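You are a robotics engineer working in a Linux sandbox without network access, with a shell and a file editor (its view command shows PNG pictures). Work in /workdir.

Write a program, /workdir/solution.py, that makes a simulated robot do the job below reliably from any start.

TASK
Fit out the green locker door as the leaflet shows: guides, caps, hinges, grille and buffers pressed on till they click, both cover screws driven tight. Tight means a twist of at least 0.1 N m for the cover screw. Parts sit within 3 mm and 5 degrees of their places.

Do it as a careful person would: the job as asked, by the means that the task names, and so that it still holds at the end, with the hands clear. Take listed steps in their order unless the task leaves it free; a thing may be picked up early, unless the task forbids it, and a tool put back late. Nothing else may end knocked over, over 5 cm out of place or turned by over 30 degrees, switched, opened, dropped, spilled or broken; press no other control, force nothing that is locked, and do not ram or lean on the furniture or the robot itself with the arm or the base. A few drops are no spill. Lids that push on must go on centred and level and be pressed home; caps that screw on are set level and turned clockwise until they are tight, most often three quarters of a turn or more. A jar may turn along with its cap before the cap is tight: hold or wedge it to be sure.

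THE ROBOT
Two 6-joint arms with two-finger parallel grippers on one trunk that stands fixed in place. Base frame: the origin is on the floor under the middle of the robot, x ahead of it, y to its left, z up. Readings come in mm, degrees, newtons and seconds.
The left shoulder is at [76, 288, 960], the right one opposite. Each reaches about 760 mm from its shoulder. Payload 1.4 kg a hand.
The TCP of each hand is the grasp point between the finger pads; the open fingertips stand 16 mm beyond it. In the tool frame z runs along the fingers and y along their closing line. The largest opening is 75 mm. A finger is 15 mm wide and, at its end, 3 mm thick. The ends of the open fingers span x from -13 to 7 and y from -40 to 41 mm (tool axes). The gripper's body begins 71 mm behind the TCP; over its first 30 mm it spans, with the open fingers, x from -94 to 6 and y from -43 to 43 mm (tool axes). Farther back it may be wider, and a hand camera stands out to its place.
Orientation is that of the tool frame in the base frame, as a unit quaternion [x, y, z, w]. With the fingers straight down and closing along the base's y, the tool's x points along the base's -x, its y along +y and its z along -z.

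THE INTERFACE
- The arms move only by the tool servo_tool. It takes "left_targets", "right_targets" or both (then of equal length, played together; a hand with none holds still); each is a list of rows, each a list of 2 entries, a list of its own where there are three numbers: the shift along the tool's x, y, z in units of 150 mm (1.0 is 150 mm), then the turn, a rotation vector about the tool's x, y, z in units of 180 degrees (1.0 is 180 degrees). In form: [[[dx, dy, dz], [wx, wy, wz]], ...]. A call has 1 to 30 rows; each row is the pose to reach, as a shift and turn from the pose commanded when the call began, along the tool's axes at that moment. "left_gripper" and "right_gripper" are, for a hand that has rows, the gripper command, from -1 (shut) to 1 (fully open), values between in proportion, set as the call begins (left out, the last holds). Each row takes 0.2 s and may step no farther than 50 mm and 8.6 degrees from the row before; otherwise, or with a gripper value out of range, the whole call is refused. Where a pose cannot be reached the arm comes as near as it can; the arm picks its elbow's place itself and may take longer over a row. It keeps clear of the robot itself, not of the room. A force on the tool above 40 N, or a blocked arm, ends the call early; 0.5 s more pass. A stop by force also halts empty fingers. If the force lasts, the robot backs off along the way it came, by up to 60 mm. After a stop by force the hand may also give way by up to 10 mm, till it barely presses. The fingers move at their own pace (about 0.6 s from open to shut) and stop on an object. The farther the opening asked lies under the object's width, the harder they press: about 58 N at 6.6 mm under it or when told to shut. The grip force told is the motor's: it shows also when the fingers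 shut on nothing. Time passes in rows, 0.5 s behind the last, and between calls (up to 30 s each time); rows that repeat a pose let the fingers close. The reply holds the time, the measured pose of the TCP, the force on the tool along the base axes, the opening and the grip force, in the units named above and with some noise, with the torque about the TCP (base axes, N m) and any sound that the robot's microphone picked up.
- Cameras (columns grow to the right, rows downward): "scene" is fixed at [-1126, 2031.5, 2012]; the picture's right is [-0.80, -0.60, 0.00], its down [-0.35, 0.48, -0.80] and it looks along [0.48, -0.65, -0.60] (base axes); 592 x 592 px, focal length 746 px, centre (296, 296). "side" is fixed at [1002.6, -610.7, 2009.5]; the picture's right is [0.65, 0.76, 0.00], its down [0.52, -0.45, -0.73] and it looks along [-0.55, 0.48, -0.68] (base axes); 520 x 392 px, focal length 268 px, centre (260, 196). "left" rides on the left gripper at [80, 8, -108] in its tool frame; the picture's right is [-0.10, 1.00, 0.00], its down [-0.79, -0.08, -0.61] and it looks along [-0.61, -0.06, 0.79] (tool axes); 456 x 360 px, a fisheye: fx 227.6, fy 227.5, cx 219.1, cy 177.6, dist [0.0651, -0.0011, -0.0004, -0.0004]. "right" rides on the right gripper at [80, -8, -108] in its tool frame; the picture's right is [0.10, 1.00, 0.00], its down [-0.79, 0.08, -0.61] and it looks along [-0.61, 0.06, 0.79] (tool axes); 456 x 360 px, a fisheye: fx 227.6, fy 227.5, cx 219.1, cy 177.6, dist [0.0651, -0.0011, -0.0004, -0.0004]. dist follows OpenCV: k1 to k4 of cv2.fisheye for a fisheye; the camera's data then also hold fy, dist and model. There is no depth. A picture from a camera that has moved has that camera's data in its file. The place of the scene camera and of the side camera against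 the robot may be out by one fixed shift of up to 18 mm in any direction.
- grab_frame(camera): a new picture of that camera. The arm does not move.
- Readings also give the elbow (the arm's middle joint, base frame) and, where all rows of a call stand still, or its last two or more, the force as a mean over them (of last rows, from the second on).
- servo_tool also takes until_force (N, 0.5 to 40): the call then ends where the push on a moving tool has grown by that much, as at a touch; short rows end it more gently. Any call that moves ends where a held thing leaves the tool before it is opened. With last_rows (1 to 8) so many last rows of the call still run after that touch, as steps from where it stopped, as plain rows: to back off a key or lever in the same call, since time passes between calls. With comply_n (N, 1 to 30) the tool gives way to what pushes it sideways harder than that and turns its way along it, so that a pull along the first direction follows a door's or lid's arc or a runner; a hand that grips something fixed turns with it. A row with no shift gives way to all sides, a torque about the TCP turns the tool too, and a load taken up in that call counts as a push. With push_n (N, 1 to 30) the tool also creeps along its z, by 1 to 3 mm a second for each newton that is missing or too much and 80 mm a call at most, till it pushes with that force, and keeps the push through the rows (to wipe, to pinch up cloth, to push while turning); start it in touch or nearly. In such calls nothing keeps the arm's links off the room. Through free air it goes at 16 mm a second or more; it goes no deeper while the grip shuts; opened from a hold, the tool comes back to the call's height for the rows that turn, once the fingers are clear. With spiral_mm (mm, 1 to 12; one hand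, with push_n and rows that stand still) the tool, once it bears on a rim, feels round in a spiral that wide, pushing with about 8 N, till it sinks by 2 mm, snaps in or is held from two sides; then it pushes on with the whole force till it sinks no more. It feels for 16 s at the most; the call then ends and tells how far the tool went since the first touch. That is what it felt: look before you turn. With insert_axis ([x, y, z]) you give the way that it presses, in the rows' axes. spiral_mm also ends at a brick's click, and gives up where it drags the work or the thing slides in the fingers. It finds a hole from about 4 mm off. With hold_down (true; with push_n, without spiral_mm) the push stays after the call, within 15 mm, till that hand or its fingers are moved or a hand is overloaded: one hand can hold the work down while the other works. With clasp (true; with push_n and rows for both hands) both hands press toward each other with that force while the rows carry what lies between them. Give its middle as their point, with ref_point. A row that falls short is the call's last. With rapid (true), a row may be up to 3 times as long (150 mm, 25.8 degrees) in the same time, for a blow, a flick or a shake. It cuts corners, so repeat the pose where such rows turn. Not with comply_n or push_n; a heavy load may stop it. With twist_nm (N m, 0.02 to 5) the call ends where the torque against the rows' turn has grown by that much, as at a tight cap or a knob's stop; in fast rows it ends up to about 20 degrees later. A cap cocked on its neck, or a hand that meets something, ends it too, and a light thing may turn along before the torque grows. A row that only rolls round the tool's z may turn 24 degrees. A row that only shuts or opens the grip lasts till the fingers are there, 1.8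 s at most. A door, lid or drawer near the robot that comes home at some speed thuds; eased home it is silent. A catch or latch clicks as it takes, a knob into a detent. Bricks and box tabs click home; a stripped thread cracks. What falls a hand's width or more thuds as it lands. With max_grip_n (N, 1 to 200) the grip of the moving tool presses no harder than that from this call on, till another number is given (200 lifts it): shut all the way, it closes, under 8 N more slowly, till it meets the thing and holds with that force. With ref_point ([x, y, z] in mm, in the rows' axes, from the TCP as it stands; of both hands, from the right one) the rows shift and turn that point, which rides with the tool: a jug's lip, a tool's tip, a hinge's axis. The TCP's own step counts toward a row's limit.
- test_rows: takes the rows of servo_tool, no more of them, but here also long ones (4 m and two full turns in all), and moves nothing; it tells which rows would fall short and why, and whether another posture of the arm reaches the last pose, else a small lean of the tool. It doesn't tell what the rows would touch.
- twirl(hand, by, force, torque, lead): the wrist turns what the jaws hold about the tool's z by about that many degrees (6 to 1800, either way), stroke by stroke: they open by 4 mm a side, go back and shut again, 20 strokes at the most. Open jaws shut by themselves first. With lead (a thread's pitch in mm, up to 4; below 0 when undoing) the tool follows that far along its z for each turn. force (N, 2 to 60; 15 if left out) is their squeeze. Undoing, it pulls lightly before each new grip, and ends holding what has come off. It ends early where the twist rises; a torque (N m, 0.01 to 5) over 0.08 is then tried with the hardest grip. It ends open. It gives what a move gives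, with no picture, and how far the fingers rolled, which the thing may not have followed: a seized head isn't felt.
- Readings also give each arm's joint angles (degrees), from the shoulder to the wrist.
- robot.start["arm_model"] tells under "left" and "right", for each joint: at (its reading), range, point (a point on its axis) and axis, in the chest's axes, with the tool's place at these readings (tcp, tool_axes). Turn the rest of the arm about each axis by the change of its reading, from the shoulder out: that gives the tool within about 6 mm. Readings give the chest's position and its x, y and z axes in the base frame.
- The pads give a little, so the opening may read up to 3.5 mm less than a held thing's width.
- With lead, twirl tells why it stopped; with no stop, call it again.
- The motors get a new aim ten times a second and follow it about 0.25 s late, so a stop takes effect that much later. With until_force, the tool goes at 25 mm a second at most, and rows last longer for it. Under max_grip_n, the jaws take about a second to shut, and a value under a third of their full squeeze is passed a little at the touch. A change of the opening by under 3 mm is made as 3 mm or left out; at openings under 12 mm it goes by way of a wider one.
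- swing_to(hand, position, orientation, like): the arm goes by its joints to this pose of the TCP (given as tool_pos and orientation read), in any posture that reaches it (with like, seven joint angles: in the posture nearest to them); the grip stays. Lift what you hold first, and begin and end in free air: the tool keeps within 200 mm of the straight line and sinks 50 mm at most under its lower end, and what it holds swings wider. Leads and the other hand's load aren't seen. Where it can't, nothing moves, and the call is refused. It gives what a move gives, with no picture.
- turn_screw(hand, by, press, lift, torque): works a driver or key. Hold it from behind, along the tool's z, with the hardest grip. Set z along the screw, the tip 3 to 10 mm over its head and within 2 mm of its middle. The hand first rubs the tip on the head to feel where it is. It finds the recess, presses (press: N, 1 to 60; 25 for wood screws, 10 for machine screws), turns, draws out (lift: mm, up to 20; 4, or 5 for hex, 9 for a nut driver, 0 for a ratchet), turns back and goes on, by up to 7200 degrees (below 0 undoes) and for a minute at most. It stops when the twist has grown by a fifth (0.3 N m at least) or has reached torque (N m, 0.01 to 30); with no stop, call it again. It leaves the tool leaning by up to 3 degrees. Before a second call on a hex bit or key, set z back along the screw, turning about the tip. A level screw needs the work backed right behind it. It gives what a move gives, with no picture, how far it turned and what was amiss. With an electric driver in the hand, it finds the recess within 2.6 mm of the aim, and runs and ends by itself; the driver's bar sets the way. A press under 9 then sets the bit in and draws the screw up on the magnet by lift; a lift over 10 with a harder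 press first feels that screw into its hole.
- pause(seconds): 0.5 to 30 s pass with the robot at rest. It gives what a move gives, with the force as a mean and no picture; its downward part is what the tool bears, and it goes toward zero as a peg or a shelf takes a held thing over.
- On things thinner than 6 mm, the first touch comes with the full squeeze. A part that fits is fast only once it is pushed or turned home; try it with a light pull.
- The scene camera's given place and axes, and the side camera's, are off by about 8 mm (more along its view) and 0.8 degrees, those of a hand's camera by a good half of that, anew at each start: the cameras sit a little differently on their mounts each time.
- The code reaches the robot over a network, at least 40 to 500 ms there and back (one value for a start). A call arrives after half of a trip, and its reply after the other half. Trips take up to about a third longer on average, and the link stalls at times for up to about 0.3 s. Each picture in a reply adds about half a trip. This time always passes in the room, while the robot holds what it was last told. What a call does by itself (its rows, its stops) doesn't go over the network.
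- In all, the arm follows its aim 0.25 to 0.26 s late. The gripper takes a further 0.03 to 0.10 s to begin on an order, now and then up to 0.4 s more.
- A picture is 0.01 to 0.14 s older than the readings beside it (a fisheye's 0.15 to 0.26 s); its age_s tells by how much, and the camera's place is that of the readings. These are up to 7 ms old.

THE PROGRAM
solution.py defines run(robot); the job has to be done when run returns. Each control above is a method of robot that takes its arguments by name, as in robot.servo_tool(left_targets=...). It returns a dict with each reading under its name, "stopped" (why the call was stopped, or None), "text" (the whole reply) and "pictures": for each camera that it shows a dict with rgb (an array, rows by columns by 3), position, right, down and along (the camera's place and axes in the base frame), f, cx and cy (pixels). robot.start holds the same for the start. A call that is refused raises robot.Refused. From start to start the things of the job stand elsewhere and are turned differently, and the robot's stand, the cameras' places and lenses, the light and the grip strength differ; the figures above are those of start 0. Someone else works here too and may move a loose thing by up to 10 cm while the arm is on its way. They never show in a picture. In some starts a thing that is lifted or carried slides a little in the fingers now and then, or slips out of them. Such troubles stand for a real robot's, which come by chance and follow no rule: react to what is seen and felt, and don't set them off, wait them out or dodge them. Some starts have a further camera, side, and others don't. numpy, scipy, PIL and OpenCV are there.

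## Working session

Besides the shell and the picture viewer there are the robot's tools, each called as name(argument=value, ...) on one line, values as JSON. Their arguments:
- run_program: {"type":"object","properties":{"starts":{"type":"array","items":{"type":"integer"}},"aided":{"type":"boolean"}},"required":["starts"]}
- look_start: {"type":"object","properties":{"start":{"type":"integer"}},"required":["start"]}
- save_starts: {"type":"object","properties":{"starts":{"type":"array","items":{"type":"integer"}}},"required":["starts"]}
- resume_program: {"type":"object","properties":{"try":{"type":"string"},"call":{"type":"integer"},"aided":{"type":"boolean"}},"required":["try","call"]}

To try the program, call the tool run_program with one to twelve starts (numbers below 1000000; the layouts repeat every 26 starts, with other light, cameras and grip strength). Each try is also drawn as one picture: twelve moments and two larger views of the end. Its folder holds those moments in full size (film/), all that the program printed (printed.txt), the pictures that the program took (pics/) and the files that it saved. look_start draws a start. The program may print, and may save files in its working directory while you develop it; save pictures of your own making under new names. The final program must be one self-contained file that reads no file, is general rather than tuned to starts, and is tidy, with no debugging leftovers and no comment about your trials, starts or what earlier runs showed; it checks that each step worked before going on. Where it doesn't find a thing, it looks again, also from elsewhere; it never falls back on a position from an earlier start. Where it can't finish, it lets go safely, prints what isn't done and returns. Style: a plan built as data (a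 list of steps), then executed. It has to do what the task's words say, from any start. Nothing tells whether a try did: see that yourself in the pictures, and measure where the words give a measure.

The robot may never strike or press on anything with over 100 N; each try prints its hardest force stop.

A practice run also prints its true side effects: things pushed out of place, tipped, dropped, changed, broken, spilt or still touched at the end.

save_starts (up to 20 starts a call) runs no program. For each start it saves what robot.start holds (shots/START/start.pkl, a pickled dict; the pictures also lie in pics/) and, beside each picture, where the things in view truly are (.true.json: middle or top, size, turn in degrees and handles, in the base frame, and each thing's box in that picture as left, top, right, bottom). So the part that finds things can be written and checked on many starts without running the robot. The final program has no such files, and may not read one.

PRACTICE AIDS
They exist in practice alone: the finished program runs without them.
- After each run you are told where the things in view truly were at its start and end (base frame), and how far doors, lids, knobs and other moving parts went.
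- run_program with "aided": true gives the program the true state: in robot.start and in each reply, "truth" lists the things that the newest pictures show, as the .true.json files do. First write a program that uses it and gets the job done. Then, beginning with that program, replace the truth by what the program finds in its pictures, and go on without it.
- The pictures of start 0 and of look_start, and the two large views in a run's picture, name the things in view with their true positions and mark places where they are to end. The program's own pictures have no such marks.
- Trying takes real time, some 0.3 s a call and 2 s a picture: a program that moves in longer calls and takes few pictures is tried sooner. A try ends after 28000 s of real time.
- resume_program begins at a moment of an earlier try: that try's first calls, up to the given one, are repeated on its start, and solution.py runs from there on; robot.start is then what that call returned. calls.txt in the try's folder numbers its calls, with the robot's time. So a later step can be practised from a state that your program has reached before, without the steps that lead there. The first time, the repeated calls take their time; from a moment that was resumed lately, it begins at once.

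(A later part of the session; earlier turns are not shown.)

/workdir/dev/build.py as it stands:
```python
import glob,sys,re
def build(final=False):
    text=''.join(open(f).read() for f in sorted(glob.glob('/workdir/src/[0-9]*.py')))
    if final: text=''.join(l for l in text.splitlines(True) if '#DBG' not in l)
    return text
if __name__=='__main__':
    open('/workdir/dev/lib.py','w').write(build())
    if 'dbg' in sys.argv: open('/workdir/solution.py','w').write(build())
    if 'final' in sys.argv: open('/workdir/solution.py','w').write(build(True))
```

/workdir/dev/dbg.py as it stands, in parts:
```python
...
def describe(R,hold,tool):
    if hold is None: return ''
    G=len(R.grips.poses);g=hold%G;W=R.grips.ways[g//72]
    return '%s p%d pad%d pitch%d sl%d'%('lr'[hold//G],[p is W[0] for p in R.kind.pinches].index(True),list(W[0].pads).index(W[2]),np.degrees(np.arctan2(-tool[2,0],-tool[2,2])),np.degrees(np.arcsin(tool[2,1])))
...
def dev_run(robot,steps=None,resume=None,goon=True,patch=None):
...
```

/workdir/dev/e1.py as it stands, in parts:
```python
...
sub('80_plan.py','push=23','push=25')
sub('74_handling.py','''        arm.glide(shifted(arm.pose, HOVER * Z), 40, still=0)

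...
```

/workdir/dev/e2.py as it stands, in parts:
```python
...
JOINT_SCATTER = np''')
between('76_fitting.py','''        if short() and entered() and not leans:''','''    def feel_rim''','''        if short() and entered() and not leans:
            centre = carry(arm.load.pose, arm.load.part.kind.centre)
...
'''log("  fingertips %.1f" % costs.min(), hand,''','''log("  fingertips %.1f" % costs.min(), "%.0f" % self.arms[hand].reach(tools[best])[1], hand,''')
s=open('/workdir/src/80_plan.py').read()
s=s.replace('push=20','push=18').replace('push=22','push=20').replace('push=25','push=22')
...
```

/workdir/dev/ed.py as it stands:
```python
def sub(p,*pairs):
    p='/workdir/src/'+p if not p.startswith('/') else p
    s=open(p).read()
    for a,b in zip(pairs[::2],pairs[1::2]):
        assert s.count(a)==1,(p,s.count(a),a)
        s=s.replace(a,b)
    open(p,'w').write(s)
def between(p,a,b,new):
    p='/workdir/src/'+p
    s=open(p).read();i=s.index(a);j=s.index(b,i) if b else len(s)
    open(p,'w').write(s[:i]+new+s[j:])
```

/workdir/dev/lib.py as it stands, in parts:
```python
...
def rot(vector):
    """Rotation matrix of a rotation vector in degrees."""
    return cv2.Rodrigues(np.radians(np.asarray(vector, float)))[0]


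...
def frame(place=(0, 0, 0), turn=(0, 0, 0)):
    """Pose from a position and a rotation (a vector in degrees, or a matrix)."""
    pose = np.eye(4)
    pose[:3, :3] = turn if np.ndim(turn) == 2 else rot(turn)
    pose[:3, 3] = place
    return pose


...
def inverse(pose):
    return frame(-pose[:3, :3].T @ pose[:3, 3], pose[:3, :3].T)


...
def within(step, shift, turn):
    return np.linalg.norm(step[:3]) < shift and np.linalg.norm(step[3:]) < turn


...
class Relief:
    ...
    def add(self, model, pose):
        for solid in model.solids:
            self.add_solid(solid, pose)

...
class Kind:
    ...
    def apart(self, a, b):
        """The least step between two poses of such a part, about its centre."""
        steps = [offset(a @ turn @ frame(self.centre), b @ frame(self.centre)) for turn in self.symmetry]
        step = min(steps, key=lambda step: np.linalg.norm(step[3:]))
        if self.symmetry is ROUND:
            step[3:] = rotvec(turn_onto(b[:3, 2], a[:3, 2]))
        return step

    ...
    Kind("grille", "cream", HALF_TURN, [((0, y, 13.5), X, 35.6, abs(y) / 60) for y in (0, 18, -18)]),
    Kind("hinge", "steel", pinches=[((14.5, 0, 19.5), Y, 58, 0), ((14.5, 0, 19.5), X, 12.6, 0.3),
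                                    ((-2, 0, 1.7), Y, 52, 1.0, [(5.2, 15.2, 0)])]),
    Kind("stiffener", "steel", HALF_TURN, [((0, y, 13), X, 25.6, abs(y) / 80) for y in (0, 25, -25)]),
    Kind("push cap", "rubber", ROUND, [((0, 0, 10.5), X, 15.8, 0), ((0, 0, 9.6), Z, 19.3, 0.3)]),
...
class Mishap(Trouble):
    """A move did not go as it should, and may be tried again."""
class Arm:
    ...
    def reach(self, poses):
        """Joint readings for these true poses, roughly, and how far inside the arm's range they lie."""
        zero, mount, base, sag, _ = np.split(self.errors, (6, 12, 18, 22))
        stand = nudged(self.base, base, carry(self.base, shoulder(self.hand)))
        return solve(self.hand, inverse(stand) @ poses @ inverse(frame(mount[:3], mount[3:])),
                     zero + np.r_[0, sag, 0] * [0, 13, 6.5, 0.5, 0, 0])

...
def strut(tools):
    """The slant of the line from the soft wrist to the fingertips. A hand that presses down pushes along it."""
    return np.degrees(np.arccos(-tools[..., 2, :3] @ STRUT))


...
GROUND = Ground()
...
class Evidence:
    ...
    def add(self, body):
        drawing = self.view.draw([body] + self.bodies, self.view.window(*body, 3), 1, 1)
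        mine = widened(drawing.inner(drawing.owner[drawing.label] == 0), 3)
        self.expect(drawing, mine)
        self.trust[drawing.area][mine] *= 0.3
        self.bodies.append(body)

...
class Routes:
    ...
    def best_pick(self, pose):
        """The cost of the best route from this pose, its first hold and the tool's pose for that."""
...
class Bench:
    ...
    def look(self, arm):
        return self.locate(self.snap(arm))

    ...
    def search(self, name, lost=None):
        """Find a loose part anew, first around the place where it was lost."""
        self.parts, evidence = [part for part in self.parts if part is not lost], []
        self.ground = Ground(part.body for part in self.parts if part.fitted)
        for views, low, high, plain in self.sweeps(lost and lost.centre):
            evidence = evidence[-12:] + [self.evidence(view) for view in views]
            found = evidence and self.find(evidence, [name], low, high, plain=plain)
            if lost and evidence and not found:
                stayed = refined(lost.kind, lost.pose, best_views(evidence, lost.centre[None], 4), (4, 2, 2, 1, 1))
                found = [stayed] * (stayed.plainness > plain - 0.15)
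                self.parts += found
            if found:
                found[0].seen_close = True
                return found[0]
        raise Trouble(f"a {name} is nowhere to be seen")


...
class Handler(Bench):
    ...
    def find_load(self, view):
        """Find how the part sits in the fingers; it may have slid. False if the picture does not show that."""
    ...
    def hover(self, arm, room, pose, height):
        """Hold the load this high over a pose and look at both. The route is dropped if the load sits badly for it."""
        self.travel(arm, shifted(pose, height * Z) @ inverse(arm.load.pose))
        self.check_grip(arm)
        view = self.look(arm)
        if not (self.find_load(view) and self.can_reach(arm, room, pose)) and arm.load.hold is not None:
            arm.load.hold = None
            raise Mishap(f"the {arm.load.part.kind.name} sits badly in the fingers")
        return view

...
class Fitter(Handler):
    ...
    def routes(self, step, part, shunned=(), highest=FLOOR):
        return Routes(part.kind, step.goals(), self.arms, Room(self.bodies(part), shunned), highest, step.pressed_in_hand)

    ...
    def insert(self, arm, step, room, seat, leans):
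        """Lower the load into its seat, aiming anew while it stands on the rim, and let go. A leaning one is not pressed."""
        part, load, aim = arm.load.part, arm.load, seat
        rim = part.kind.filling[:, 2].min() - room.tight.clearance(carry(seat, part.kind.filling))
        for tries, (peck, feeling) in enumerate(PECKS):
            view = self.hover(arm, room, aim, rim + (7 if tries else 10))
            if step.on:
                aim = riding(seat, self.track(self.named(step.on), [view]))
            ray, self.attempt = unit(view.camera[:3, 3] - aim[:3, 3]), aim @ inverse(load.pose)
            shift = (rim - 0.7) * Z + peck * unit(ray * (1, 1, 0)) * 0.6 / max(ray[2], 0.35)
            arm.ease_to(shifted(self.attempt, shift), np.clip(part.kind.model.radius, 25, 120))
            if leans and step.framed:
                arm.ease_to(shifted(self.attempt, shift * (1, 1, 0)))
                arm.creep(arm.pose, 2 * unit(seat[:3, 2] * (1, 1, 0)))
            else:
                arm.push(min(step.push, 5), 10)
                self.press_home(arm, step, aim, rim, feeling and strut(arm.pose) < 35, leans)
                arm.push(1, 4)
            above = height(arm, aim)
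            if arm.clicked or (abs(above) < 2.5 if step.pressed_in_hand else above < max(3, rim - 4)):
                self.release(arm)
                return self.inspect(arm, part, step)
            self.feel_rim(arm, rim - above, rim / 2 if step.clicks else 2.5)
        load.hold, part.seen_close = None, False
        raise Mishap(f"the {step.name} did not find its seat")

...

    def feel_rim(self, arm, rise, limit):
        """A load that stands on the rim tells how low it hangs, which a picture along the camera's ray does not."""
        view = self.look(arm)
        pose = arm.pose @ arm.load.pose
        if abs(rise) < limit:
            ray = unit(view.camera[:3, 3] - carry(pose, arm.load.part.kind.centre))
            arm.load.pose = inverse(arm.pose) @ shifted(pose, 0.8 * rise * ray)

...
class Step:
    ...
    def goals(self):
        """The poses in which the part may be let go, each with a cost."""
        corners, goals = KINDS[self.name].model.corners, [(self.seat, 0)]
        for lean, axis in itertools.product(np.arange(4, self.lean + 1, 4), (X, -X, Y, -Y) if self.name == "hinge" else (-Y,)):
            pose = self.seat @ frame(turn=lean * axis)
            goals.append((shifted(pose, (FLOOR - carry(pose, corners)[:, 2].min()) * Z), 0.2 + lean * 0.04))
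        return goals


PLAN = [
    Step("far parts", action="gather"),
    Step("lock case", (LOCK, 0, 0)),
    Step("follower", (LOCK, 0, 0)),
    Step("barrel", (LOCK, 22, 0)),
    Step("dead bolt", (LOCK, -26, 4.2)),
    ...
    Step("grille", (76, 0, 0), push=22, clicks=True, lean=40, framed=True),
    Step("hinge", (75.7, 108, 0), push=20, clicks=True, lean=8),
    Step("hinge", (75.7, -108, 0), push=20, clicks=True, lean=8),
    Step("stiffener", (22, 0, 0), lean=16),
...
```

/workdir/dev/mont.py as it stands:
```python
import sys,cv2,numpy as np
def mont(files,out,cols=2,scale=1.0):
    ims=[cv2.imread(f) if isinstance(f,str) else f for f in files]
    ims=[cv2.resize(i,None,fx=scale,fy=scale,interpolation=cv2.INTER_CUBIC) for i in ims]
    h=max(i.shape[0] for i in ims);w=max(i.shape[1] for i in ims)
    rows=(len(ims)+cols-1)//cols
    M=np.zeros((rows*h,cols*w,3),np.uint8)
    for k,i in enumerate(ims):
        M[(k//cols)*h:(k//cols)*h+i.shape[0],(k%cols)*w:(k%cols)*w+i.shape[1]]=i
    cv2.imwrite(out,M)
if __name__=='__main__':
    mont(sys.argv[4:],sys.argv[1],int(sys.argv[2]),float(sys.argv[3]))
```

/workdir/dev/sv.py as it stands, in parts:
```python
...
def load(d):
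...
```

```bash
cd /workdir; cat src/64_finding.py
```

```text
# ---------------------------------------------------------------- finding parts

LANDMARKS = [(DOOR, np.eye(4)), (BOARD, np.eye(4))]
FURNITURE = LANDMARKS + [(TABLE_TOP, np.eye(4))]
WORKTOP = (-330, -640), (330, 640)
# A tone is the log of red over green, of blue over green and of brightness.
# Each paint has a mean tone, a spread, and a rate at which it gets warmer in the shade.
PAINTS = {name: np.array(numbers, np.float32) for name, numbers in {
    "wood": (0.15, -0.19, -0.08, 0.03, 0.04, 0.25, 0.05), "brown": (0.19, -0.19, -0.4, 0.055, 0.06, 0.45, 0.05),
    "green": (-0.23, -0.145, -0.05, 0.04, 0.04, 0.4, 0.08), "table": (0.0, 0.0, 0.0, 0.022, 0.028, 0.27, 0.02),
    "pin": (-0.21, -0.11, -0.1, 0.08, 0.06, 0.35, 0.05), "paper": (0.03, -0.05, 0.3, 0.035, 0.045, 0.4, 0.05),
    "steel": (-0.005, 0.025, 0.28, 0.025, 0.035, 0.38, 0.06), "white": (0.025, -0.015, 0.35, 0.02, 0.03, 0.4, 0.12),
    "brass": (0.1, -0.52, -0.1, 0.09, 0.1, 0.42, 0.36), "cream": (0.055, -0.16, 0.22, 0.025, 0.04, 0.42, 0.2),
    "slate": (0.025, 0.02, -0.75, 0.055, 0.07, 0.36, 0.1), "rubber": (0.05, -0.02, -1.2, 0.065, 0.085, 0.38, 0.1),
    "red": (0.98, -0.1, -0.75, 0.12, 0.07, 0.42, 0.1), "amber": (0.5, -0.72, -0.55, 0.09, 0.2, 0.25, 0.3),
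    "black": (0.07, -0.12, -0.7, 0.08, 0.14, 0.5, 0.05), "shade": (0.06, -0.08, -0.55, 0.08, 0.1, 0.55, 0.05),
    "print": (-0.02, -0.05, 0.0, 0.09, 0.07, 0.45, 0.0), "hand": (0.03, -0.04, -1.0, 0.06, 0.07, 0.35, 0.0),
    "void": (0.0, 0.0, 0.0, 0.1, 0.1, 0.6, 0.0)}.items()}
SURE, ANYTHING, SLACK, ROUGH = 2.0, 1.5, 0.9, 0.05


class Ground(Relief):
    """What loose parts can lie on: the furniture and the parts that are fitted."""

    def __init__(self, fitted=()):
        super().__init__(FURNITURE + list(fitted), *WORKTOP, TABLE - 1)
        self.plateaus = copy.copy(self)
        self.plateaus.heights = cv2.morphologyEx(np.maximum(self.heights, TABLE), cv2.MORPH_OPEN, np.ones((25, 25)))

    def level(self, spots):
        """The height around these spots, but for pins, rims and walls."""
        return self.plateaus.at(spots)

    def laid(self, kind, pose, spot):
        """The pose shifted so that the part lies with its centre over the spot."""
        pose = shifted(pose, (spot - carry(pose, kind.centre)) * (1, 1, 0))
        return shifted(pose, -Z * self.clearance(carry(pose, kind.filling)))

    def rested(self, kind, pose):
        """The pose to which a part would sink and tip."""
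        leans = np.mgrid[-4:5, -4:5, 0:1].reshape(3, -1).T
        centre = carry(pose, kind.centre)
        for step in (4, 0.9, 0.2):
            turns = Rotation.from_rotvec(leans * step, degrees=True).as_matrix()
            sinks = self.clearance((carry(pose, kind.filling) - centre) @ turns.swapaxes(1, 2) + centre)
            pose = nudged(pose, np.r_[0, 0, 0, leans[np.argmax(sinks - 1e-4 * np.abs(leans).sum(1))] * step], centre)
        return self.laid(kind, pose, centre)


GROUND = Ground()


def likelihood(tones, paint):
    """The log of how likely these tones are for a paint."""
    red, blue, light = np.moveaxis(tones - paint[..., :3], -1, 0)
    red_spread, blue_spread, light_spread, warming = np.moveaxis(paint[..., 3:], -1, 0)
    grain = np.clip(1 - 0.9 * light, 0.85, 2.2)
    hue = ((red + 0.4 * warming * light) / red_spread) ** 2 + ((blue - warming * light) / blue_spread) ** 2
    return (-3.5 * np.log1p((hue / grain ** 2 + (light / light_spread) ** 2) / 4)
            - np.log(red_spread * blue_spread * light_spread * grain))


def widened(mask, size):
    return cv2.dilate(mask.astype(np.uint8), np.ones((size, size))) > 0


class Evidence:
    """What a view says about things that lie there besides the known bodies."""

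    def __init__(self, view, bodies, ground=GROUND):
        self.view, self.bodies, self.ground = view, list(bodies), ground
        self.logs = np.log(view.image(1) + 12)
        self.tones = np.dstack([self.logs[..., 0] - self.logs[..., 1], self.logs[..., 2] - self.logs[..., 1], self.logs.mean(-1)])
        self.known, self.heights, self.trust = np.zeros((3, *view.blind.shape), np.float32)
        drawing = view.draw(self.bodies, None, 1, 1)
        paints = np.array(drawing.paints)
        tops = [drawing.inner((paints == name)[drawing.label]) & ~view.blind for name in ("wood", "green", "table")]
        tinted = np.concatenate([self.tones[top] - PAINTS[name][:3] for top, name in zip(tops, ("wood", "green"))])
        if len(tinted) > 2000:
            view.arm.cast = np.median(tinted, 0)
        self.tones -= view.arm.cast
        self.expect(drawing, np.ones(view.blind.shape, bool))
        for top, name, level, tight in zip(tops, ("wood", "green", "table"), (0, FLOOR, TABLE),
                                           ((0.03, 0.035, 0.08), (0.03, 0.03, 0.08), (0.02, 0.025, 0.045))):
            flat = top & (np.abs(self.heights - level) < 0.1) & (self.trust == 1)
            bare = self.open_ground(flat) if name == "table" else flat
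            lighter = (self.tones - self.smooth(bare, PAINTS[name][:3], PAINTS[name][3:6]))[flat]
            shaded = np.maximum(self.known[flat] - np.where(lighter[:, 2] > 0, 2.5, 1), ANYTHING)
            self.known[flat] = np.maximum(likelihood(lighter, np.r_[0, 0, 0, tight, 0]), shaded)

    def expect(self, drawing, mask):
        """Take what a drawing shows at these pixels as known."""
        area, label = drawing.area, drawing.inner(drawing.label)
        names, paint = np.unique(drawing.paints, return_inverse=True)
        known, square = np.full(label.shape, ANYTHING, np.float32), np.ones((3, 3))
        for index in np.unique(paint[label]):
            mine = widened(paint[label] == index, 3)
            known[mine] = np.maximum(known[mine], likelihood(self.tones[area][mine], PAINTS[names[index]]))
        edges = cv2.morphologyEx(drawing.group[label].astype(np.float32), cv2.MORPH_GRADIENT, square) > 0
        trust = np.where(edges, 0.5, 1) * ~self.view.blind[area] * (label > 0)
        heights = self.view.camera[2, 3] + drawing.inner(np.tensordot(self.view.camera[2, :3], drawing.rays, 1) / drawing.nearness)
        for old, new in ((self.known, known), (self.trust, trust), (self.heights, heights)):
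            old[area][mask] = new[mask]

    def add(self, body):
        drawing = self.view.draw([body] + self.bodies, self.view.window(*body, 3), 1, 1)
        mine = widened(drawing.inner(drawing.owner[drawing.label] == 0), 3)
        self.expect(drawing, mine)
        self.trust[drawing.area][mine] *= 0.3
        self.bodies.append(body)

    def open_ground(self, flat):
        """The wide stretches of a flat top that no sharp edge fences off."""
        slope = np.hypot(*np.gradient(cv2.GaussianBlur(self.tones[..., 2], (0, 0), 1.2)))
        calm = cv2.erode((flat & (slope < 0.02)).astype(np.uint8), np.ones((3, 3)))
        _, patch, sizes, _ = cv2.connectedComponentsWithStats(calm, connectivity=4)
        return (calm > 0) & (sizes[patch, cv2.CC_STAT_AREA] > 0.3 * sizes[1:, cv2.CC_STAT_AREA].max(initial=0))

    def smooth(self, flat, mean, spread):
        """The tone of a flat top around each pixel, with its soft shadows but without what lies on it."""
        tones, flat = self.tones[1::4, 1::4], flat[1::4, 1::4]
        local = np.broadcast_to(mean, tones.shape)
        for width, share in ((10, 1), (5, 0.6), (2.5, 0.4), (1.5, 0.25)):
            weight = flat * np.exp(-0.5 * (((tones - local) / (spread * (1, 1, share))) ** 2).sum(-1))
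            sums = cv2.GaussianBlur(np.dstack([(tones - local) * weight[..., None], weight]).astype(np.float32), (0, 0), width)
            local = local + sums[..., :3] / (sums[..., 3:] + 0.03)
        return cv2.resize(local, self.tones.shape[1::-1])

    def odds(self, paint, top):
        """For each pixel, the odds that this paint shows there on something no higher than the top."""
        odds = np.clip(likelihood(self.tones, PAINTS[paint]) - self.known, -SURE, SURE) * self.trust
        odds[(odds < 0) & (self.heights > top + 8)] *= 0.3
        return odds

    def colours(self, body, paint):
        """How much better the colours are explained with this body, the pixels that it takes, and how dark its holes are."""
        drawing = self.view.draw([body] + self.bodies, self.view.window(*body, 5), 1, 1)
        label = drawing.inner(drawing.label)
        mine = drawing.owner[label] == 0
        tones, trust, known = (values[drawing.area] for values in (self.tones, self.trust, self.known))
        inside = np.tanh((likelihood(tones[mine], np.array([PAINTS[name] for name in drawing.paints])[label[mine]]) - known[mine]) / (2 * SURE))
        ring = widened(mine, 9) & ~widened(mine, 3)
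        around = np.tanh((likelihood(tones[ring], PAINTS[paint]) - known[ring]) / (2 * SURE))
        pits = mine & (np.array(drawing.paints) == "black")[label] & (trust > 0)
        rims = mine & widened(pits, 5) & ~pits
        depth = np.tanh((tones[rims, 2].mean() - tones[pits, 2].mean() - 0.17) / 0.15) if rims.any() else 0
        return inside @ trust[mine] - np.maximum(around - 0.2, 0) @ trust[ring], trust[mine].sum(), depth * min(pits.sum(), 40) ** 0.5

    def edges(self, body):
        """How much better the edges are explained with this body, and the tiles that its edges cross."""
        window = self.view.window(*body, 2)
        drawing, empty = self.view.draw([body] + self.bodies, window), self.view.draw(self.bodies, window)
        crossed = drawing.by_tile(sum(drawing.inner(border) for border in drawing.borders([0])))
        chosen = np.nonzero((crossed > 0) & (drawing.by_tile(self.view.blind[drawing.area]) < 0.5))
        if not len(chosen[0]):
            return 0.0, 0
        image = 60 * self.logs
        return (empty.misfit(image, chosen) - drawing.misfit(image, chosen)).sum(), len(chosen[0])


def paint_plans(evidence, paints, grid):
    """For each paint, how well the views agree on it just above each cell of the ground."""
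    best = -np.inf
    for height in (4, 14):
        level, total = np.dstack([grid[..., :2], evidence[0].ground.level(grid) + height]), 0
        for each in evidence:
            total += each.view.plan(np.dstack([~each.view.blind * np.float32(1)] + [each.odds(paint, height) for paint in paints]), level)
        best = np.maximum(best, total[..., 1:] / (total[..., :1] + 4))
    return dict(zip(paints, np.moveaxis(np.maximum(best, -0.2), -1, 0)))


def likely_spots(kind, plan, grid, count):
    """The peaks of a paint's plan, at the size of this kind of part."""
    width, spots = np.median(kind.model.high - kind.model.low), []
    plan = cv2.GaussianBlur(plan, (0, 0), np.clip(width / 4, 2.5, 10) / (grid[1, 0, 0] - grid[0, 0, 0]))
    while len(spots) < count and plan.max() > 0.02:
        spots.append(grid[np.unravel_index(plan.argmax(), plan.shape)])
        plan[np.linalg.norm(grid - spots[-1], axis=-1) < np.clip(kind.model.radius * 0.9, 18, 45)] = 0
    return spots


def best_views(evidence, points, count):
    """The views that show the points largest, from different sides if they can."""
    middle, chosen = points.mean(0), []
    worth = {each: each.view.sees(points).mean() / np.linalg.norm(each.view.camera[:3, 3] - middle) ** 2 for each in evidence}
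    while len(chosen) < count and max(worth.values()) > 0:
        chosen.append(max(worth, key=worth.get))
        for each in worth:
            apart = angle_between(each.view.camera[:3, 3] - middle, chosen[-1].view.camera[:3, 3] - middle)
            worth[each] *= (each is not chosen[-1]) * min(1, 0.4 + apart / 40)
    return chosen


def outlines(kind, evidence, poses, spot, reach):
    """For each pose, the shift within reach at which the part's outline best covers its paint, and how well."""
    cell, level = kind.cell, evidence[0].ground.level(spot)
    half, slide = int((kind.model.radius * 1.15 + 25) / cell), int(reach / cell)
    grid = level_grid(spot - (half + slide) * cell, spot + (half + slide + 0.5) * cell, cell, level)
    plans = np.dstack([each.view.plan(each.odds(kind.paint, level), grid) for each in evidence])
    plans = np.maximum(plans, plans / 2).astype(np.float32)
    worth = np.array([SURE * each.view.plan(each.trust, grid[half:, half:][:2 * slide + 2, :2 * slide + 2]).mean() + 0.1 for each in evidence])
    eyes = np.array([each.view.camera[:3, 3] for each in evidence], np.float32)[:, None]
    found = []
    for pose in poses:
        points = carry(pose, kind.filling).astype(np.float32)
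        cast = eyes[..., :2] + (points[:, :2] - eyes[..., :2]) * (eyes[..., 2:] - level) / np.maximum(eyes[..., 2:] - points[:, 2:], 20)
        cells = np.clip((cast - spot[:2]) / cell + half + 0.5, 0, 2 * half).astype(int)
        low, high = cells.min((0, 1)), cells.max((0, 1)) + 1
        outline = np.zeros((*(high - low), len(eyes)), np.float32)
        outline[cells[..., 0] - low[0], cells[..., 1] - low[1], np.arange(len(eyes))[:, None]] = 1
        scores = cv2.matchTemplate(plans[low[0]:high[0] + 2 * slide, low[1]:high[1] + 2 * slide], outline, cv2.TM_CCORR)
        shift = (np.array(np.unravel_index(scores.argmax(), scores.shape)) - slide) * cell
        found.append((scores.max(), shifted(pose, (*shift, 0)), scores.max() / (outline.sum((0, 1)) @ worth)))
    return sorted(found, key=first, reverse=True)


def rough_poses(kind, evidence, spot, count):
    """The most promising poses of a part near a spot."""
    radius, ground = kind.model.radius, evidence[0].ground
    step, rests = np.degrees(2.6 * kind.cell / radius), kind.rests[:1 if radius > 70 else None]
    poses = [ground.laid(kind, pose, spot) for rest, _ in rests for pose in kind.headings(rest, step * 1.5)]
    found = outlines(kind, evidence, poses, spot, max(14, radius * 0.9))
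    log("      rough", kind.name, spot, "%.2f" % found[0][2])  #DBG
    if found[0][2] < ROUGH:
        return []
    spot = carry(found[0][1], kind.centre) * (1, 1, 0)
    poses = [pose for rest, _ in kind.rests for pose in kind.headings(rest, step)]
    if radius > 40:
        axis = np.argmax(kind.model.high - kind.model.low)
        poses = [pose for pose in poses if any(abs(pose[:3, axis] @ other[:3, axis]) > np.cos(np.radians(2 * step)) for _, other, _ in found[:6])]
    around = np.array([X, Y, -X, -Y])
    heights = ground.level(spot + around * radius * 0.8)
    slope = (heights > heights.min() + 4) @ around
    if slope.any() and kind.tumbles:
        leans = (20, 40) if radius < 30 else (np.degrees(6 / radius), np.degrees(13 / radius))
        poses += [frame(turn=np.cross(unit(slope), Z) * lean) @ pose for lean in leans for pose in poses]
    chosen = []
    for _, pose, _ in outlines(kind, evidence, [ground.laid(kind, pose, spot) for pose in poses], spot, 10):
        if len(chosen) < count and all(np.linalg.norm(kind.apart(pose, other)[3:]) > 35 for other in chosen):
            chosen.append(pose)
    return chosen


def judged(kind, pose, evidence):
    """The part at this pose, with how much of the views it explains and how well."""
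    colours, pixels, holes = np.sum([each.colours((kind.model, pose), kind.paint) for each in evidence], 0)
    edges, tiles = np.sum([each.edges((kind.model, pose)) for each in evidence], 0)
    sharpness = edges / (tiles + 2)
    part = Part(kind, pose, colours / 30 + edges + holes, min(2 * colours / (pixels + 20) + SLACK, sharpness), sharpness)
    part.info = "%d/%.2f/%.2f" % (part.score, 2 * colours / (pixels + 20), edges / (tiles + 2))  #DBG
    return part


def refined(kind, pose, evidence, scales, level=False, freedom=1.0):
    """The part near this pose that fits the views; a level one only slides and turns about the upright."""
    turn = min(12, 300 / kind.model.radius)
    prior = np.array([6, 6, 4, turn, turn, turn]) * freedom * ((1, 1, 0.1 / freedom, 0.01, 0.01, 1) if level else 1)
    others = {each.view: each.bodies for each in evidence}
    part = judged(kind, fit_body(kind.model, pose, list(others), others.get, prior, scales), evidence)
    part.level = level
    return part


def settled(part, evidence):
    """The part in the nearest pose in which it would lie still, if the views allow that."""
    other = part
    for _ in range(2):
        other = refined(part.kind, evidence[0].ground.rested(part.kind, other.pose), evidence, (1,), True)
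    return other if other.score > 0.87 * part.score else part


def ranked(parts):
    return sorted(parts, key=lambda part: -part.score)


def find_near(kind, evidence, spot):
    """The best account of a part of this kind near the spot, or None."""
    radius = kind.model.radius
    around = np.array([X, Y, -X, -Y, 0 * Z]) * min(radius, 80) * 0.6
    evidence = best_views(evidence, spot + around + evidence[0].ground.level(spot) * Z, 4)
    if not evidence:
        return None
    parts = ranked(refined(kind, pose, evidence, (2, 2, 1)) for pose in rough_poses(kind, evidence, spot, 6 if radius < 45 else 3))
    if not parts or parts[0].merit < 0.3:
        return None
    parts = ranked(refined(kind, part.pose, evidence, (2, 1, 1)) for part in parts[:2])
    parts = ranked(parts + [refined(kind, pose, evidence, (2, 1, 1)) for pose in kind.twins(parts[0].pose)])
    parts.insert(0, settled(parts[0], evidence))
    log("   ", kind.name, parts[0].centre.round(), parts[0].level, *["%s t%d" % (p.info, angle_between(p.pose[:3, 2], Z)) for p in parts])  #DBG
    return parts[0]


def overlap(a, b):
    """The share of the smaller of two parts that lies within the other."""
    small, large = sorted((a, b), key=lambda part: part.kind.model.radius)
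    return np.mean(large.kind.model.distance(carry(inverse(large.pose) @ small.pose, small.kind.filling[::5])) < 1)


def find_leaflet(evidence):
    """The leaflet: roughly from what hides the table, then from its white margin."""
    kind, grid = KINDS["leaflet"], level_grid((BOARD.high[0] + 24, -600), (330, 600), 6, TABLE)
    plan = sum(each.view.plan(np.clip(7.5 - each.known, -SURE, SURE) * each.trust, grid) for each in evidence)
    plan /= sum(each.view.plan(each.trust, grid) for each in evidence) + 1
    pose = best_rectangle(plan, grid, (0, -215), (120, 215), range(-20, 21, 2))[1]
    views = [each.view for each in best_views(evidence, carry(pose, kind.filling[::50]), 6)]
    slope = unit((145, 0, 261))
    edge = np.array([4 * Z + y * Y for y in range(-200, 201, 25)] + [4 * Z + up * slope + side * 210 * Y for side in BOTH for up in range(10, 130, 15)])
    inward = np.where(edge[:, 2:] > 4, -np.sign(edge[:, 1:2]) * Y, slope)
    for reach, cell, inset in ((10, 8, 7), (4, 2.5, 4)):
        steps = np.mgrid[-reach:reach + 1, -reach:reach + 1, -5:6].reshape(3, -1).T * (cell, cell, cell / 7)
        poses = np.array([nudged(pose, np.r_[x, y, 0, 0, 0, turn]) for x, y, turn in steps])
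        contrast = 0
        for view in views:
            light = np.where(view.blind, np.nan, np.log(view.image(1).sum(-1) + 30))
            inside, outside = (map_coordinates(light, view.project(carry(poses, edge + side * inset * inward)).T[::-1], order=0, cval=np.nan) for side in BOTH)
            contrast += np.nansum(np.clip(inside - outside, -0.2, 0.2), 0)
        pose = poses[contrast.argmax()]
    return Part(kind, pose)


def find_parts(evidence, names, closer, low=WORKTOP[0], high=WORKTOP[1], plain=0.9):
    """Yields as many of the named parts as the views show, the plainest first. Each one becomes known to the evidence.

    closer(spot) gives more evidence on a doubtful find."""
    found, tried, names, grid = [], [], list(names), level_grid(low, high, 3, 0)
    ground = evidence[0].ground
    taken = Relief(evidence[0].bodies, *WORKTOP, TABLE - 1)

    def account(kind, spot):
        for other, place, part in tried:
            if other is kind and np.linalg.norm(place - spot) < 8:
                return part
        tried.append([kind, spot, find_near(kind, evidence, spot)])
        return tried[-1][2]

    def believed(part):
        rivals = [account(kind, part.centre * (1, 1, 0)) for kind in map(KINDS.get, sorted(set(names)))
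                  if kind.bulk > part.kind.bulk and likelihood(PAINTS[part.kind.paint][:3], PAINTS[kind.paint]) > 3]
        part = ranked([part] + [rival for rival in rivals if rival and rival.merit > 0.9 and overlap(rival, part) > 0.3])[0]
        if part.merit > 1.25 or not part.kind.tumbles:
            return part
        more = closer(part.centre)
        evidence.extend(more)
        better = find_near(part.kind, evidence, part.centre * (1, 1, 0)) if more else part
        for entry in tried:
            entry[2] = better if entry[2] is part else entry[2]
        return better if better and better.plainness > plain else None

    for count, least in ((2, 1.4), (5, 1.25), (6, 0.9), (10, 0.5), (25, 0.5)):
        plans = paint_plans(evidence, sorted({KINDS[name].paint for name in names}), grid) if names else {}
        for kind in sorted((KINDS[name] for name in names), key=lambda kind: -kind.bulk):
            if kind.name not in names or (count < 6 and kind.model.radius < 13 and len(set(names)) > 1):
                continue
            free = (ground.at(grid) >= TABLE) & ~widened(taken.at(grid) > ground.at(grid), 3)
            offers = []
            for spot in likely_spots(kind, plans[kind.paint] * free, grid, count):
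                part = account(kind, spot)
                if part and part.merit > least and all(overlap(part, other) < 0.15 for other in found):
                    offers.append(part)
                    if part.merit > 1.4:
                        break
            part = next(filter(None, map(believed, sorted(offers, key=lambda part: -part.merit)[:3])), None)
            if part:
                found.append(part)
                names.remove(part.kind.name)
                tried = [each for each in tried if np.linalg.norm((each[1] - part.centre)[:2]) > part.kind.model.radius + 20]
                log("found", part.kind.name, part.centre.round(), part.info, part.level)  #DBG
                taken.add(*part.body)
                for each in evidence:
                    each.add(part.body)
                yield part
```

View /workdir/v/a.png

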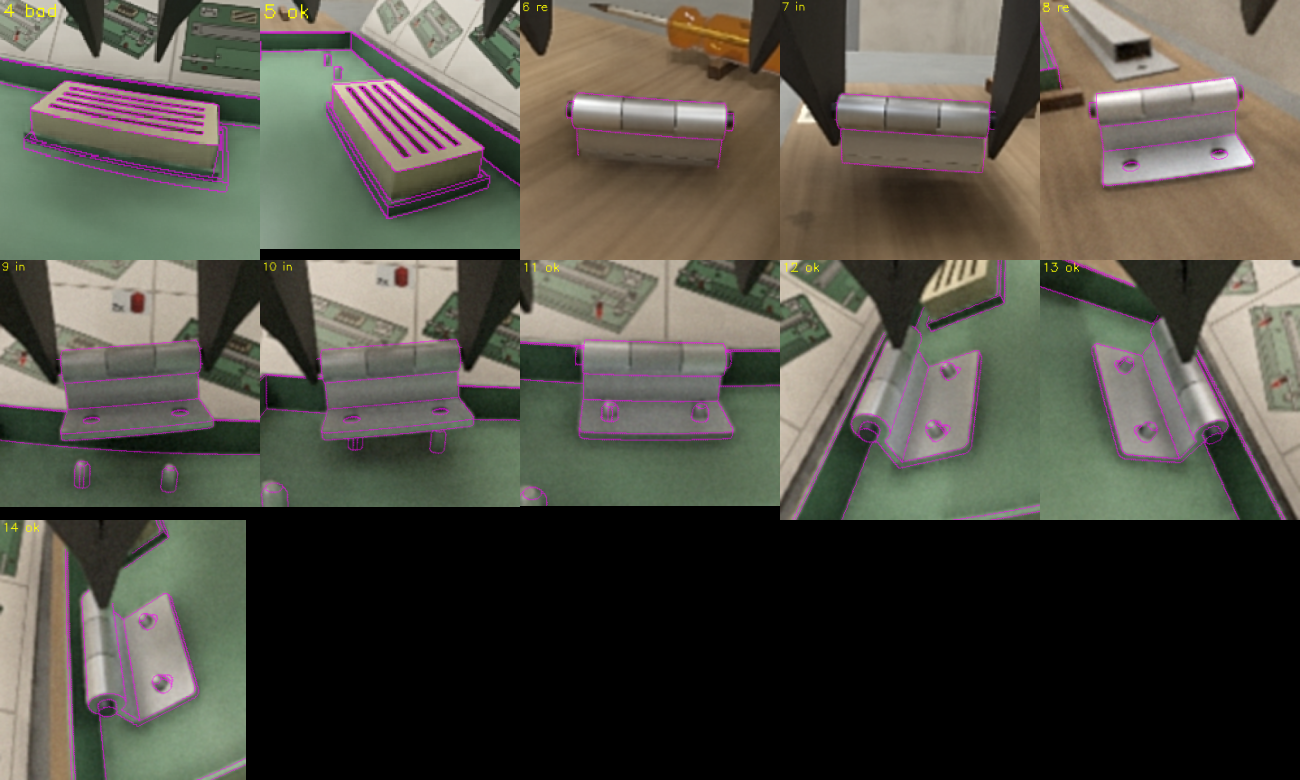

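```bash
cd /workdir/dev; cat m.py; python m.py 039_start97 21-25 27-27 43-43 45-45 48-49
```

```text
import sys,glob,cv2
from mont import mont
d=glob.glob('/workdir/runs/'+sys.argv[1]+'*')[0];fs=sorted(glob.glob(d+'/o/*.png'))
ks=[]
for a in sys.argv[2:]:
    if '-' in a: x,y=map(int,a.split('-'));ks+=range(x,y+1)
    elif a.isdigit(): ks.append(int(a))
    else: ks+=[int(f.split('/')[-1][:3]) for f in fs if a in f.split('/')[-1]]
ims=[]
for k in ks:
    for f in fs:
        if int(f.split('/')[-1][:3])==k:
            im=cv2.imread(f);s=260/max(im.shape[:2]);ims.append(cv2.resize(im,None,fx=s,fy=s,interpolation=cv2.INTER_AREA))
mont(ims,'/workdir/v/a.png',min(5,len(ims)),1)
```

View /workdir/v/a.png

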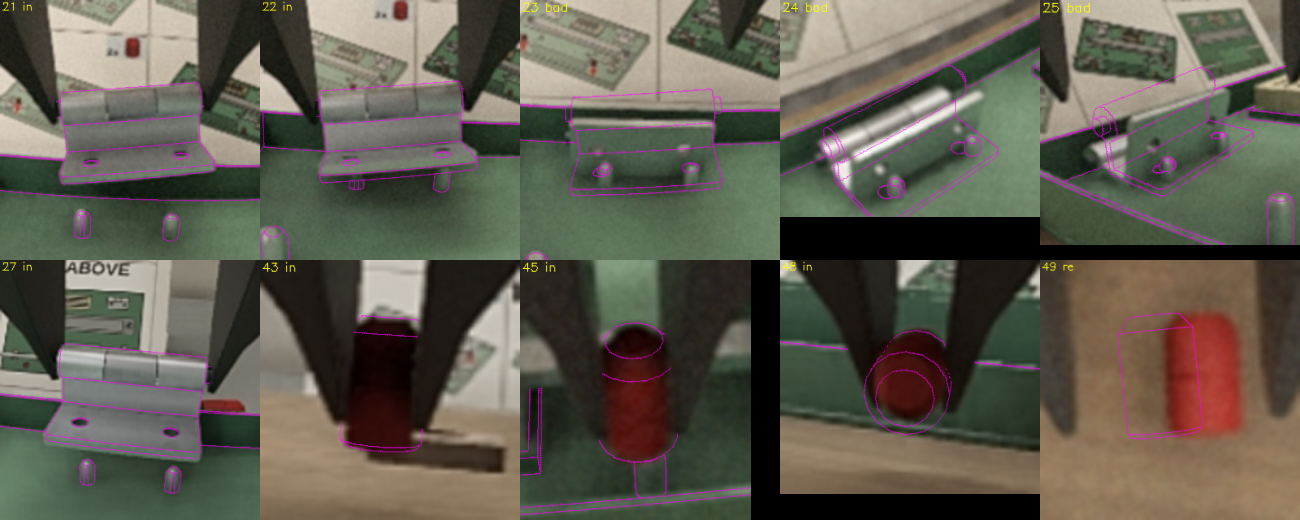

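```bash
cd /workdir; for r in 037_start97 039_start97 032_start78 032_start79 032_start99 027_start4 027_start7; do echo == $r; awk '/^# .*hinge/{f=1;next} /^# /{f=0} f' runs/$r/trace.txt | grep -E "deliver [0-9]|height|snap" | sed -e 's/  */ /g' -e 's/.*heard/heard/' | uniq | tr '\n' ';' | cut -c1-700; echo; done
```

```text
== 037_start97
 deliver 6 [ 75.7 108. 6.4]; height [ 3.8 -0.5 6.2 0.2 -2.2 0.3]; height [ 4.6 -0.9 7.7 0.2 -2.4 0.3]; height [ 0.5 1.1 -1. 0.4 -0.2 -0. ]; height [ 0.1 1.2 -0.8 0.4 -0.1 -0. ];heard: snap;

== 039_start97
 deliver 6 [ 75.7 108. 6.4]; height [ 5.8 -1.3 3.9 -0.7 -3.4 0.6]; height [ 6.3 -1.8 5.1 -0.8 -3.6 0.6]; height [-0.9 1.1 1.5 0.1 1.2 0.3]; height [-0.6 1. 3.4 0.1 1.2 0.3]; deliver 0 [ 75.7 -108. 2.8]; height [ 2.3 0.5 1.4 0.6 -2.7 0.3];heard: snap; height [ 2.7 0.5 -1.4 0.5 -2.8 0.3];

== 032_start78
 deliver 0 [ 75.7 108. 2.8]; height [ 3.5 1.2 7.7 0.2 -2.9 -0. ]; height [ 4. 1.3 8.3 0.2 -3. 0.1]; height [ 4.9 0.6 9. 0.2 -3.2 -0.1]; height [-0.8 -0.5 1. 0.2 2.5 -0.2]; height [ 0.4 -1.5 0.7 -0.1 2.3 -0.4];heard: snap; deliver 8 [ 75.7 -108. 4.3]; height [ 3.8 0.6 4.6 0.1 -3.7 0.1]; height [ 4.1 0.6 4.9 0.1 -3.8 0.1]; height [ 5.1 0.9 6.5 0.1 -4. 0.2]; height [-1.5 -0.1 6.2 0.2 3.7 0.1]; height [-0.8 0. 6.7 0.2 3.6 0.1]; height [-1. -0.2 7.1 0.3 3.6 0.1]; height [ 0.6 -0.1 -2. -0.1 0.2 -0.1]; height [ 0.9 -0. -1.8 -0.1 0.2 -0.1];heard: snap;

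== 032_start79
 deliver 0 [ 75.7 108. 2.8]; height [ 3.7 -1. 7.4 -1. -5.5 -0.6]; height [ 4. -1.1 7.7 -1. -5.6 -0.6]; height [ 4.3 -1.3 8.7 -1. -5.7 -0.7]; height [ 0.2 -0.4 1.6 -0. 1.8 0. ]; height [ 1.3 -0.8 1.2 -0. 1.5 0.1];heard: snap; deliver 0 [ 75.7 -108. 2.8]; height [ 1.2 -1.2 0.7 0.4 -2. 0.1]; height [ 3.7 -1.9 1.1 0.1 -2.5 -0.3];heard: snap;

== 032_start99
 deliver 0 [ 75.7 108. 2.8]; height [ 0.5 0.7 0.2 0.6 -3.8 0.4];heard: snap; deliver 8 [ 75.7 -108. 4.3]; height [ 2.2 -0.4 -3. -0. 0.7 0.2]; height [ 2.1 -0.4 -3. -0. 0.7 0.3];heard: snap;

== 027_start4
 deliver 0 [ 75.7 108. 2.8]; height [ 4.2 0.2 7. 0.1 -2.6 -0.5]; height [ 4.1 0.5 7. 0.1 -2.6 -0.4]; height [ 4.6 0.1 7.8 0. -2.7 -0.6]; height [ 1.5 -0.3 4.7 -0.1 -1.6 -0.1]; height [ 1.6 -0.6 5.4 -0.4 -1.7 0.1]; height [ 1.2 0.2 6.1 -0.6 -1.8 0.3]; height [-1.2 -0.9 6.5 0.3 1.5 -0.6]; height [-0.8 -3. 2.3 -0.6 -0.6 0.5]; height [-5.9 4.2 2.8 5.6 0.7 2.9];heard: snap; deliver 0 [ 75.7 -108. 2.8]; height [ 1. -0. 0.2 0.6 -3.4 0.1]; height [ 2.8 0.1 -0.9 0.4 -3.9 0.1];heard: snap;

== 027_start7
 deliver 0 [ 75.7 108. 2.8]; height [ 4.2 -1.4 3.2 -0.1 -1. 0.1]; height [ 5.2 -0.1 2.1 0.2 -1.3 0.4]; deliver 0 [ 75.7 108. 2.8]; height [ 2.8 -0.8 8.8 0.4 -0.3 0.4]; height [ 3.7 -0.1 9.7 0.3 -0.4 0.4]; height [ 0.9 -0.6 8.5 -0.1 0.8 -0.3]; height [ 0.8 -0.8 8.5 -0.2 0.8 -0.2]; height [ 1.9 -1.2 9.3 -0.2 0.5 -0.2]; height [-1.9 0.9 0.6 0.5 1. 0.1]; height [0.1 1.6 0.8 0.1 1.1 0.3];heard: snap; deliver 0 [ 75.7 -108. 2.8]; height [ 3.9 0.2 4.9 -0. -1.6 0.1]; height [ 4.4 -0.8 2.7 -0.3 -1.8 0. ];heard: snap;
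```

```bash
cd /workdir/dev; cat > e3.py <<'E'
from ed import sub
sub('70_survey.py','found = [stayed] * (stayed.plainness > plain - 0.15)','found = [stayed] if stayed.plainness > plain - 0.15 else []')
sub('25_kinds.py','''((14.5, 0, 19.5), X, 12.6, 0.3),
''','''((14.5, 0, 19.5), X, 12.6, 0.3),
                                    *[((14.5, 0, 19.5), rot(-slant * Y) @ X, 12.6, 0.45) for slant in (24, 36)],
''')
sub('74_handling.py','''            arm.load.hold = None
            raise Mishap(f"the {arm.load.part.kind.name} sits badly''','''            arm.load.hold, self.attempt = None, pose @ inverse(arm.load.pose)
            raise Mishap(f"the {arm.load.part.kind.name} sits badly''')
E
python e3.py; python build.py; cat > g4.py <<'E'
import pickle,numpy as np,lib,dbg,time,sys
from lib import *
for run in ['039_start97/state16','032_start79/state16','032_start78/state16']:
    f,k,n=pickle.load(open('/workdir/runs/%s.pkl'%run,'rb'))
    f.ground=GROUND;print(run)
    for k in (16,17):
        g=[p for p in f.parts if p.kind.name==PLAN[k].name and not p.fitted][k-16]
        R=f.routes(PLAN[k],g);E=R.ends;seen=set()
        for i in np.argsort(E.costs):
            d=dbg.describe(R,E.holds[i],E.tools[i]);key=(d[:5],)
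            if key not in seen: seen.add(key);print(' ',k,'%.2f'%E.costs[i],d,'goal',E.places[i],'margin %.1f strut %.0f'%(f.arms[d[0]=='r'].reach(E.tools[i].astype(float))[1],strut(E.tools[i])))
            if len(seen)>3:break
        c,h,t=R.best_pick(g.pose);print('  pick %.1f'%c,dbg.describe(R,h,t))
E
python g4.py
```

```text
039_start97/state16
  16 2.01 l p0 pad3 pitch45 sl-7 goal 6 margin 2.1 strut 35
  16 2.07 l p3 pad3 pitch-6 sl-36 goal 0 margin 9.5 strut 39
  16 2.16 r p3 pad3 pitch-16 sl36 goal 0 margin 8.9 strut 44
  16 2.42 l p2 pad2 pitch40 sl32 goal 8 margin 9.3 strut 43
  pick 3.8 r p2 pad2 pitch-18 sl23
  17 0.28 r p0 pad1 pitch34 sl0 goal 0 margin 9.6 strut 25
  17 1.35 r p2 pad2 pitch6 sl24 goal 0 margin 12.4 strut 24
  17 1.65 r p4 pad0 pitch34 sl0 goal 0 margin 17.7 strut 25
  17 1.99 r p3 pad3 pitch9 sl-36 goal 0 margin 30.0 strut 36
  pick 1.6 r p0 pad0 pitch0 sl0
032_start79/state16
  16 0.21 l p0 pad1 pitch34 sl0 goal 0 margin 18.6 strut 25
  16 1.35 l p2 pad2 pitch10 sl24 goal 0 margin 18.2 strut 24
  16 1.65 l p4 pad0 pitch34 sl0 goal 0 margin 26.1 strut 25
  16 1.99 l p3 pad3 pitch9 sl36 goal 0 margin 37.1 strut 36
  pick 1.6 r p0 pad0 pitch34 sl0
  17 0.28 r p0 pad1 pitch40 sl0 goal 0 margin 12.8 strut 30
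  17 1.37 r p2 pad2 pitch0 sl24 goal 0 margin 11.5 strut 26
  17 1.66 r p4 pad0 pitch34 sl0 goal 0 margin 11.5 strut 25
  17 1.99 r p3 pad3 pitch9 sl-36 goal 0 margin 22.3 strut 36
  pick 1.3 r p0 pad2 pitch34 sl0
032_start78/state16
  16 0.62 r p0 pad2 pitch44 sl0 goal 0 margin 11.1 strut 35
  16 0.72 l p0 pad2 pitch44 sl0 goal 0 margin 8.2 strut 35
  16 1.47 r p2 pad2 pitch-9 sl24 goal 0 margin 8.7 strut 30
  16 1.51 l p2 pad2 pitch35 sl24 goal 0 margin 12.7 strut 35
  pick 2.1 r p0 pad0 pitch0 sl0
  17 0.11 r p0 pad0 pitch30 sl0 goal 0 margin 17.8 strut 20
  17 1.35 r p2 pad2 pitch10 sl-24 goal 0 margin 28.0 strut 24
  17 1.62 r p4 pad0 pitch26 sl0 goal 7 margin 20.1 strut 17
  17 1.99 r p3 pad3 pitch9 sl-36 goal 0 margin 35.1 strut 36
  pick 0.2 r p0 pad0 pitch30 sl0
```

```bash
cd /workdir/dev; cat > e4.py <<'E'
from ed import sub
sub('80_plan.py','''        for lean, axis in itertools.product(np.arange(4, self.lean + 1, 4), (X, -X, Y, -Y) if self.name == "hinge" else (-Y,)):
            pose = self.seat @ frame(turn=lean * axis)''','''        for lean in np.arange(4, self.lean + 1, 4):
            pose = self.seat @ frame(turn=-lean * Y)''','(75.7, 108, 0), push=20, clicks=True, lean=8','(75.7, 108, 0), push=20, clicks=True','(75.7, -108, 0), push=20, clicks=True, lean=8','(75.7, -108, 0), push=20, clicks=True')
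sub('76_fitting.py','''            if arm.clicked or (abs(above) < 2.5 if step.pressed_in_hand else above < max(3, rim - 4)):
''','''            if arm.clicked or (abs(above) < 2.5 and self.in_line(arm, aim) if step.clicks else above < max(3, rim - 4)):
''','''    def feel_rim(''','''    def in_line(self, arm, seat):
        """Look whether a load that seems to be down is so, or has only turned in the fingers."""
        self.find_load(self.look(arm))
        return within(arm.load.part.kind.apart(arm.pose @ arm.load.pose, seat), 4, 7)

    def feel_rim(''')
E
python e4.py; python build.py; cd ..; cat > solution.py <<'E'
import sys; sys.path.insert(0,'/workdir/dev')
import lib,dbg
def patch(f): f.ground=lib.GROUND
def run(robot):
    dbg.dev_run(robot,steps=[16],resume='/workdir/runs/032_start97/state15.pkl',patch=patch)
E
```

```text
(no output)
```

resume_program(try="032_start97", call=1184)

```text
start 97: the program ran to its end; ended at 2760 s after 63 calls; force stops 0; side effects: none; picture: runs/040_start97/film.png
truly, at the start (base frame, mm): lock case middle [450.0, 149.0, 757.0], turned 177.0 degrees; latch follower middle [369.0, 230.0, 754.0], turned 154.0 degrees; profile barrel middle [597.0, 184.0, 765.0], turned -74.0 degrees; dead bolt middle [652.0, 215.0, 764.0], turned 102.0 degrees; flat latch rod middle [590.0, 275.0, 766.0], turned 0.0 degrees; flat latch rod middle [590.0, 325.0, 766.0], turned 0.0 degrees; green lock cover middle [439.0, -473.0, 768.0], turned 94.0 degrees; door stiffener middle [423.0, -70.0, 760.0], turned -90.0 degrees; rod guide middle [367.0, 78.0, 748.0], turned 136.0 degrees; push cap middle [605.0, -281.0, 761.0], turned 80.0 degrees; clip-on hinge middle [392.0, -303.0, 765.0], turned 7.0 degrees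; cover screw middle [445.0, -258.0, 756.0], turned 58.0 degrees; rod guide middle [442.0, 301.0, 760.0], turned 130.0 degrees; push cap middle [643.0, -308.0, 761.0], turned -146.0 degrees; clip-on hinge middle [532.0, -386.0, 765.0], turned 33.0 degrees; cover screw middle [379.0, -273.0, 744.0], turned -177.0 degrees
truly, at the end (base frame, mm): flat latch rod middle [546.0, -155.0, 771.0], turned -90.0 degrees; flat latch rod middle [515.0, 15.0, 771.0], turned 90.0 degrees; green lock cover middle [530.0, -71.0, 772.0], turned 91.0 degrees; door stiffener middle [423.0, -70.0, 760.0], turned -90.0 degrees; rod guide middle [545.0, -205.0, 768.0], turned -90.0 degrees; clip-on hinge middle [665.0, 37.0, 768.0], turned -90.0 degrees; rod guide middle [515.0, 65.0, 768.0], turned 90.0 degrees; clip-on hinge middle [532.0, -386.0, 765.0], turned 33.0 degrees; vent grille middle [533.0, -297.0, 760.0], turned 125.0 degrees; amber screwdriver middle [568.0, -472.0, 772.0], turned 0.0 degrees
failed: []
```

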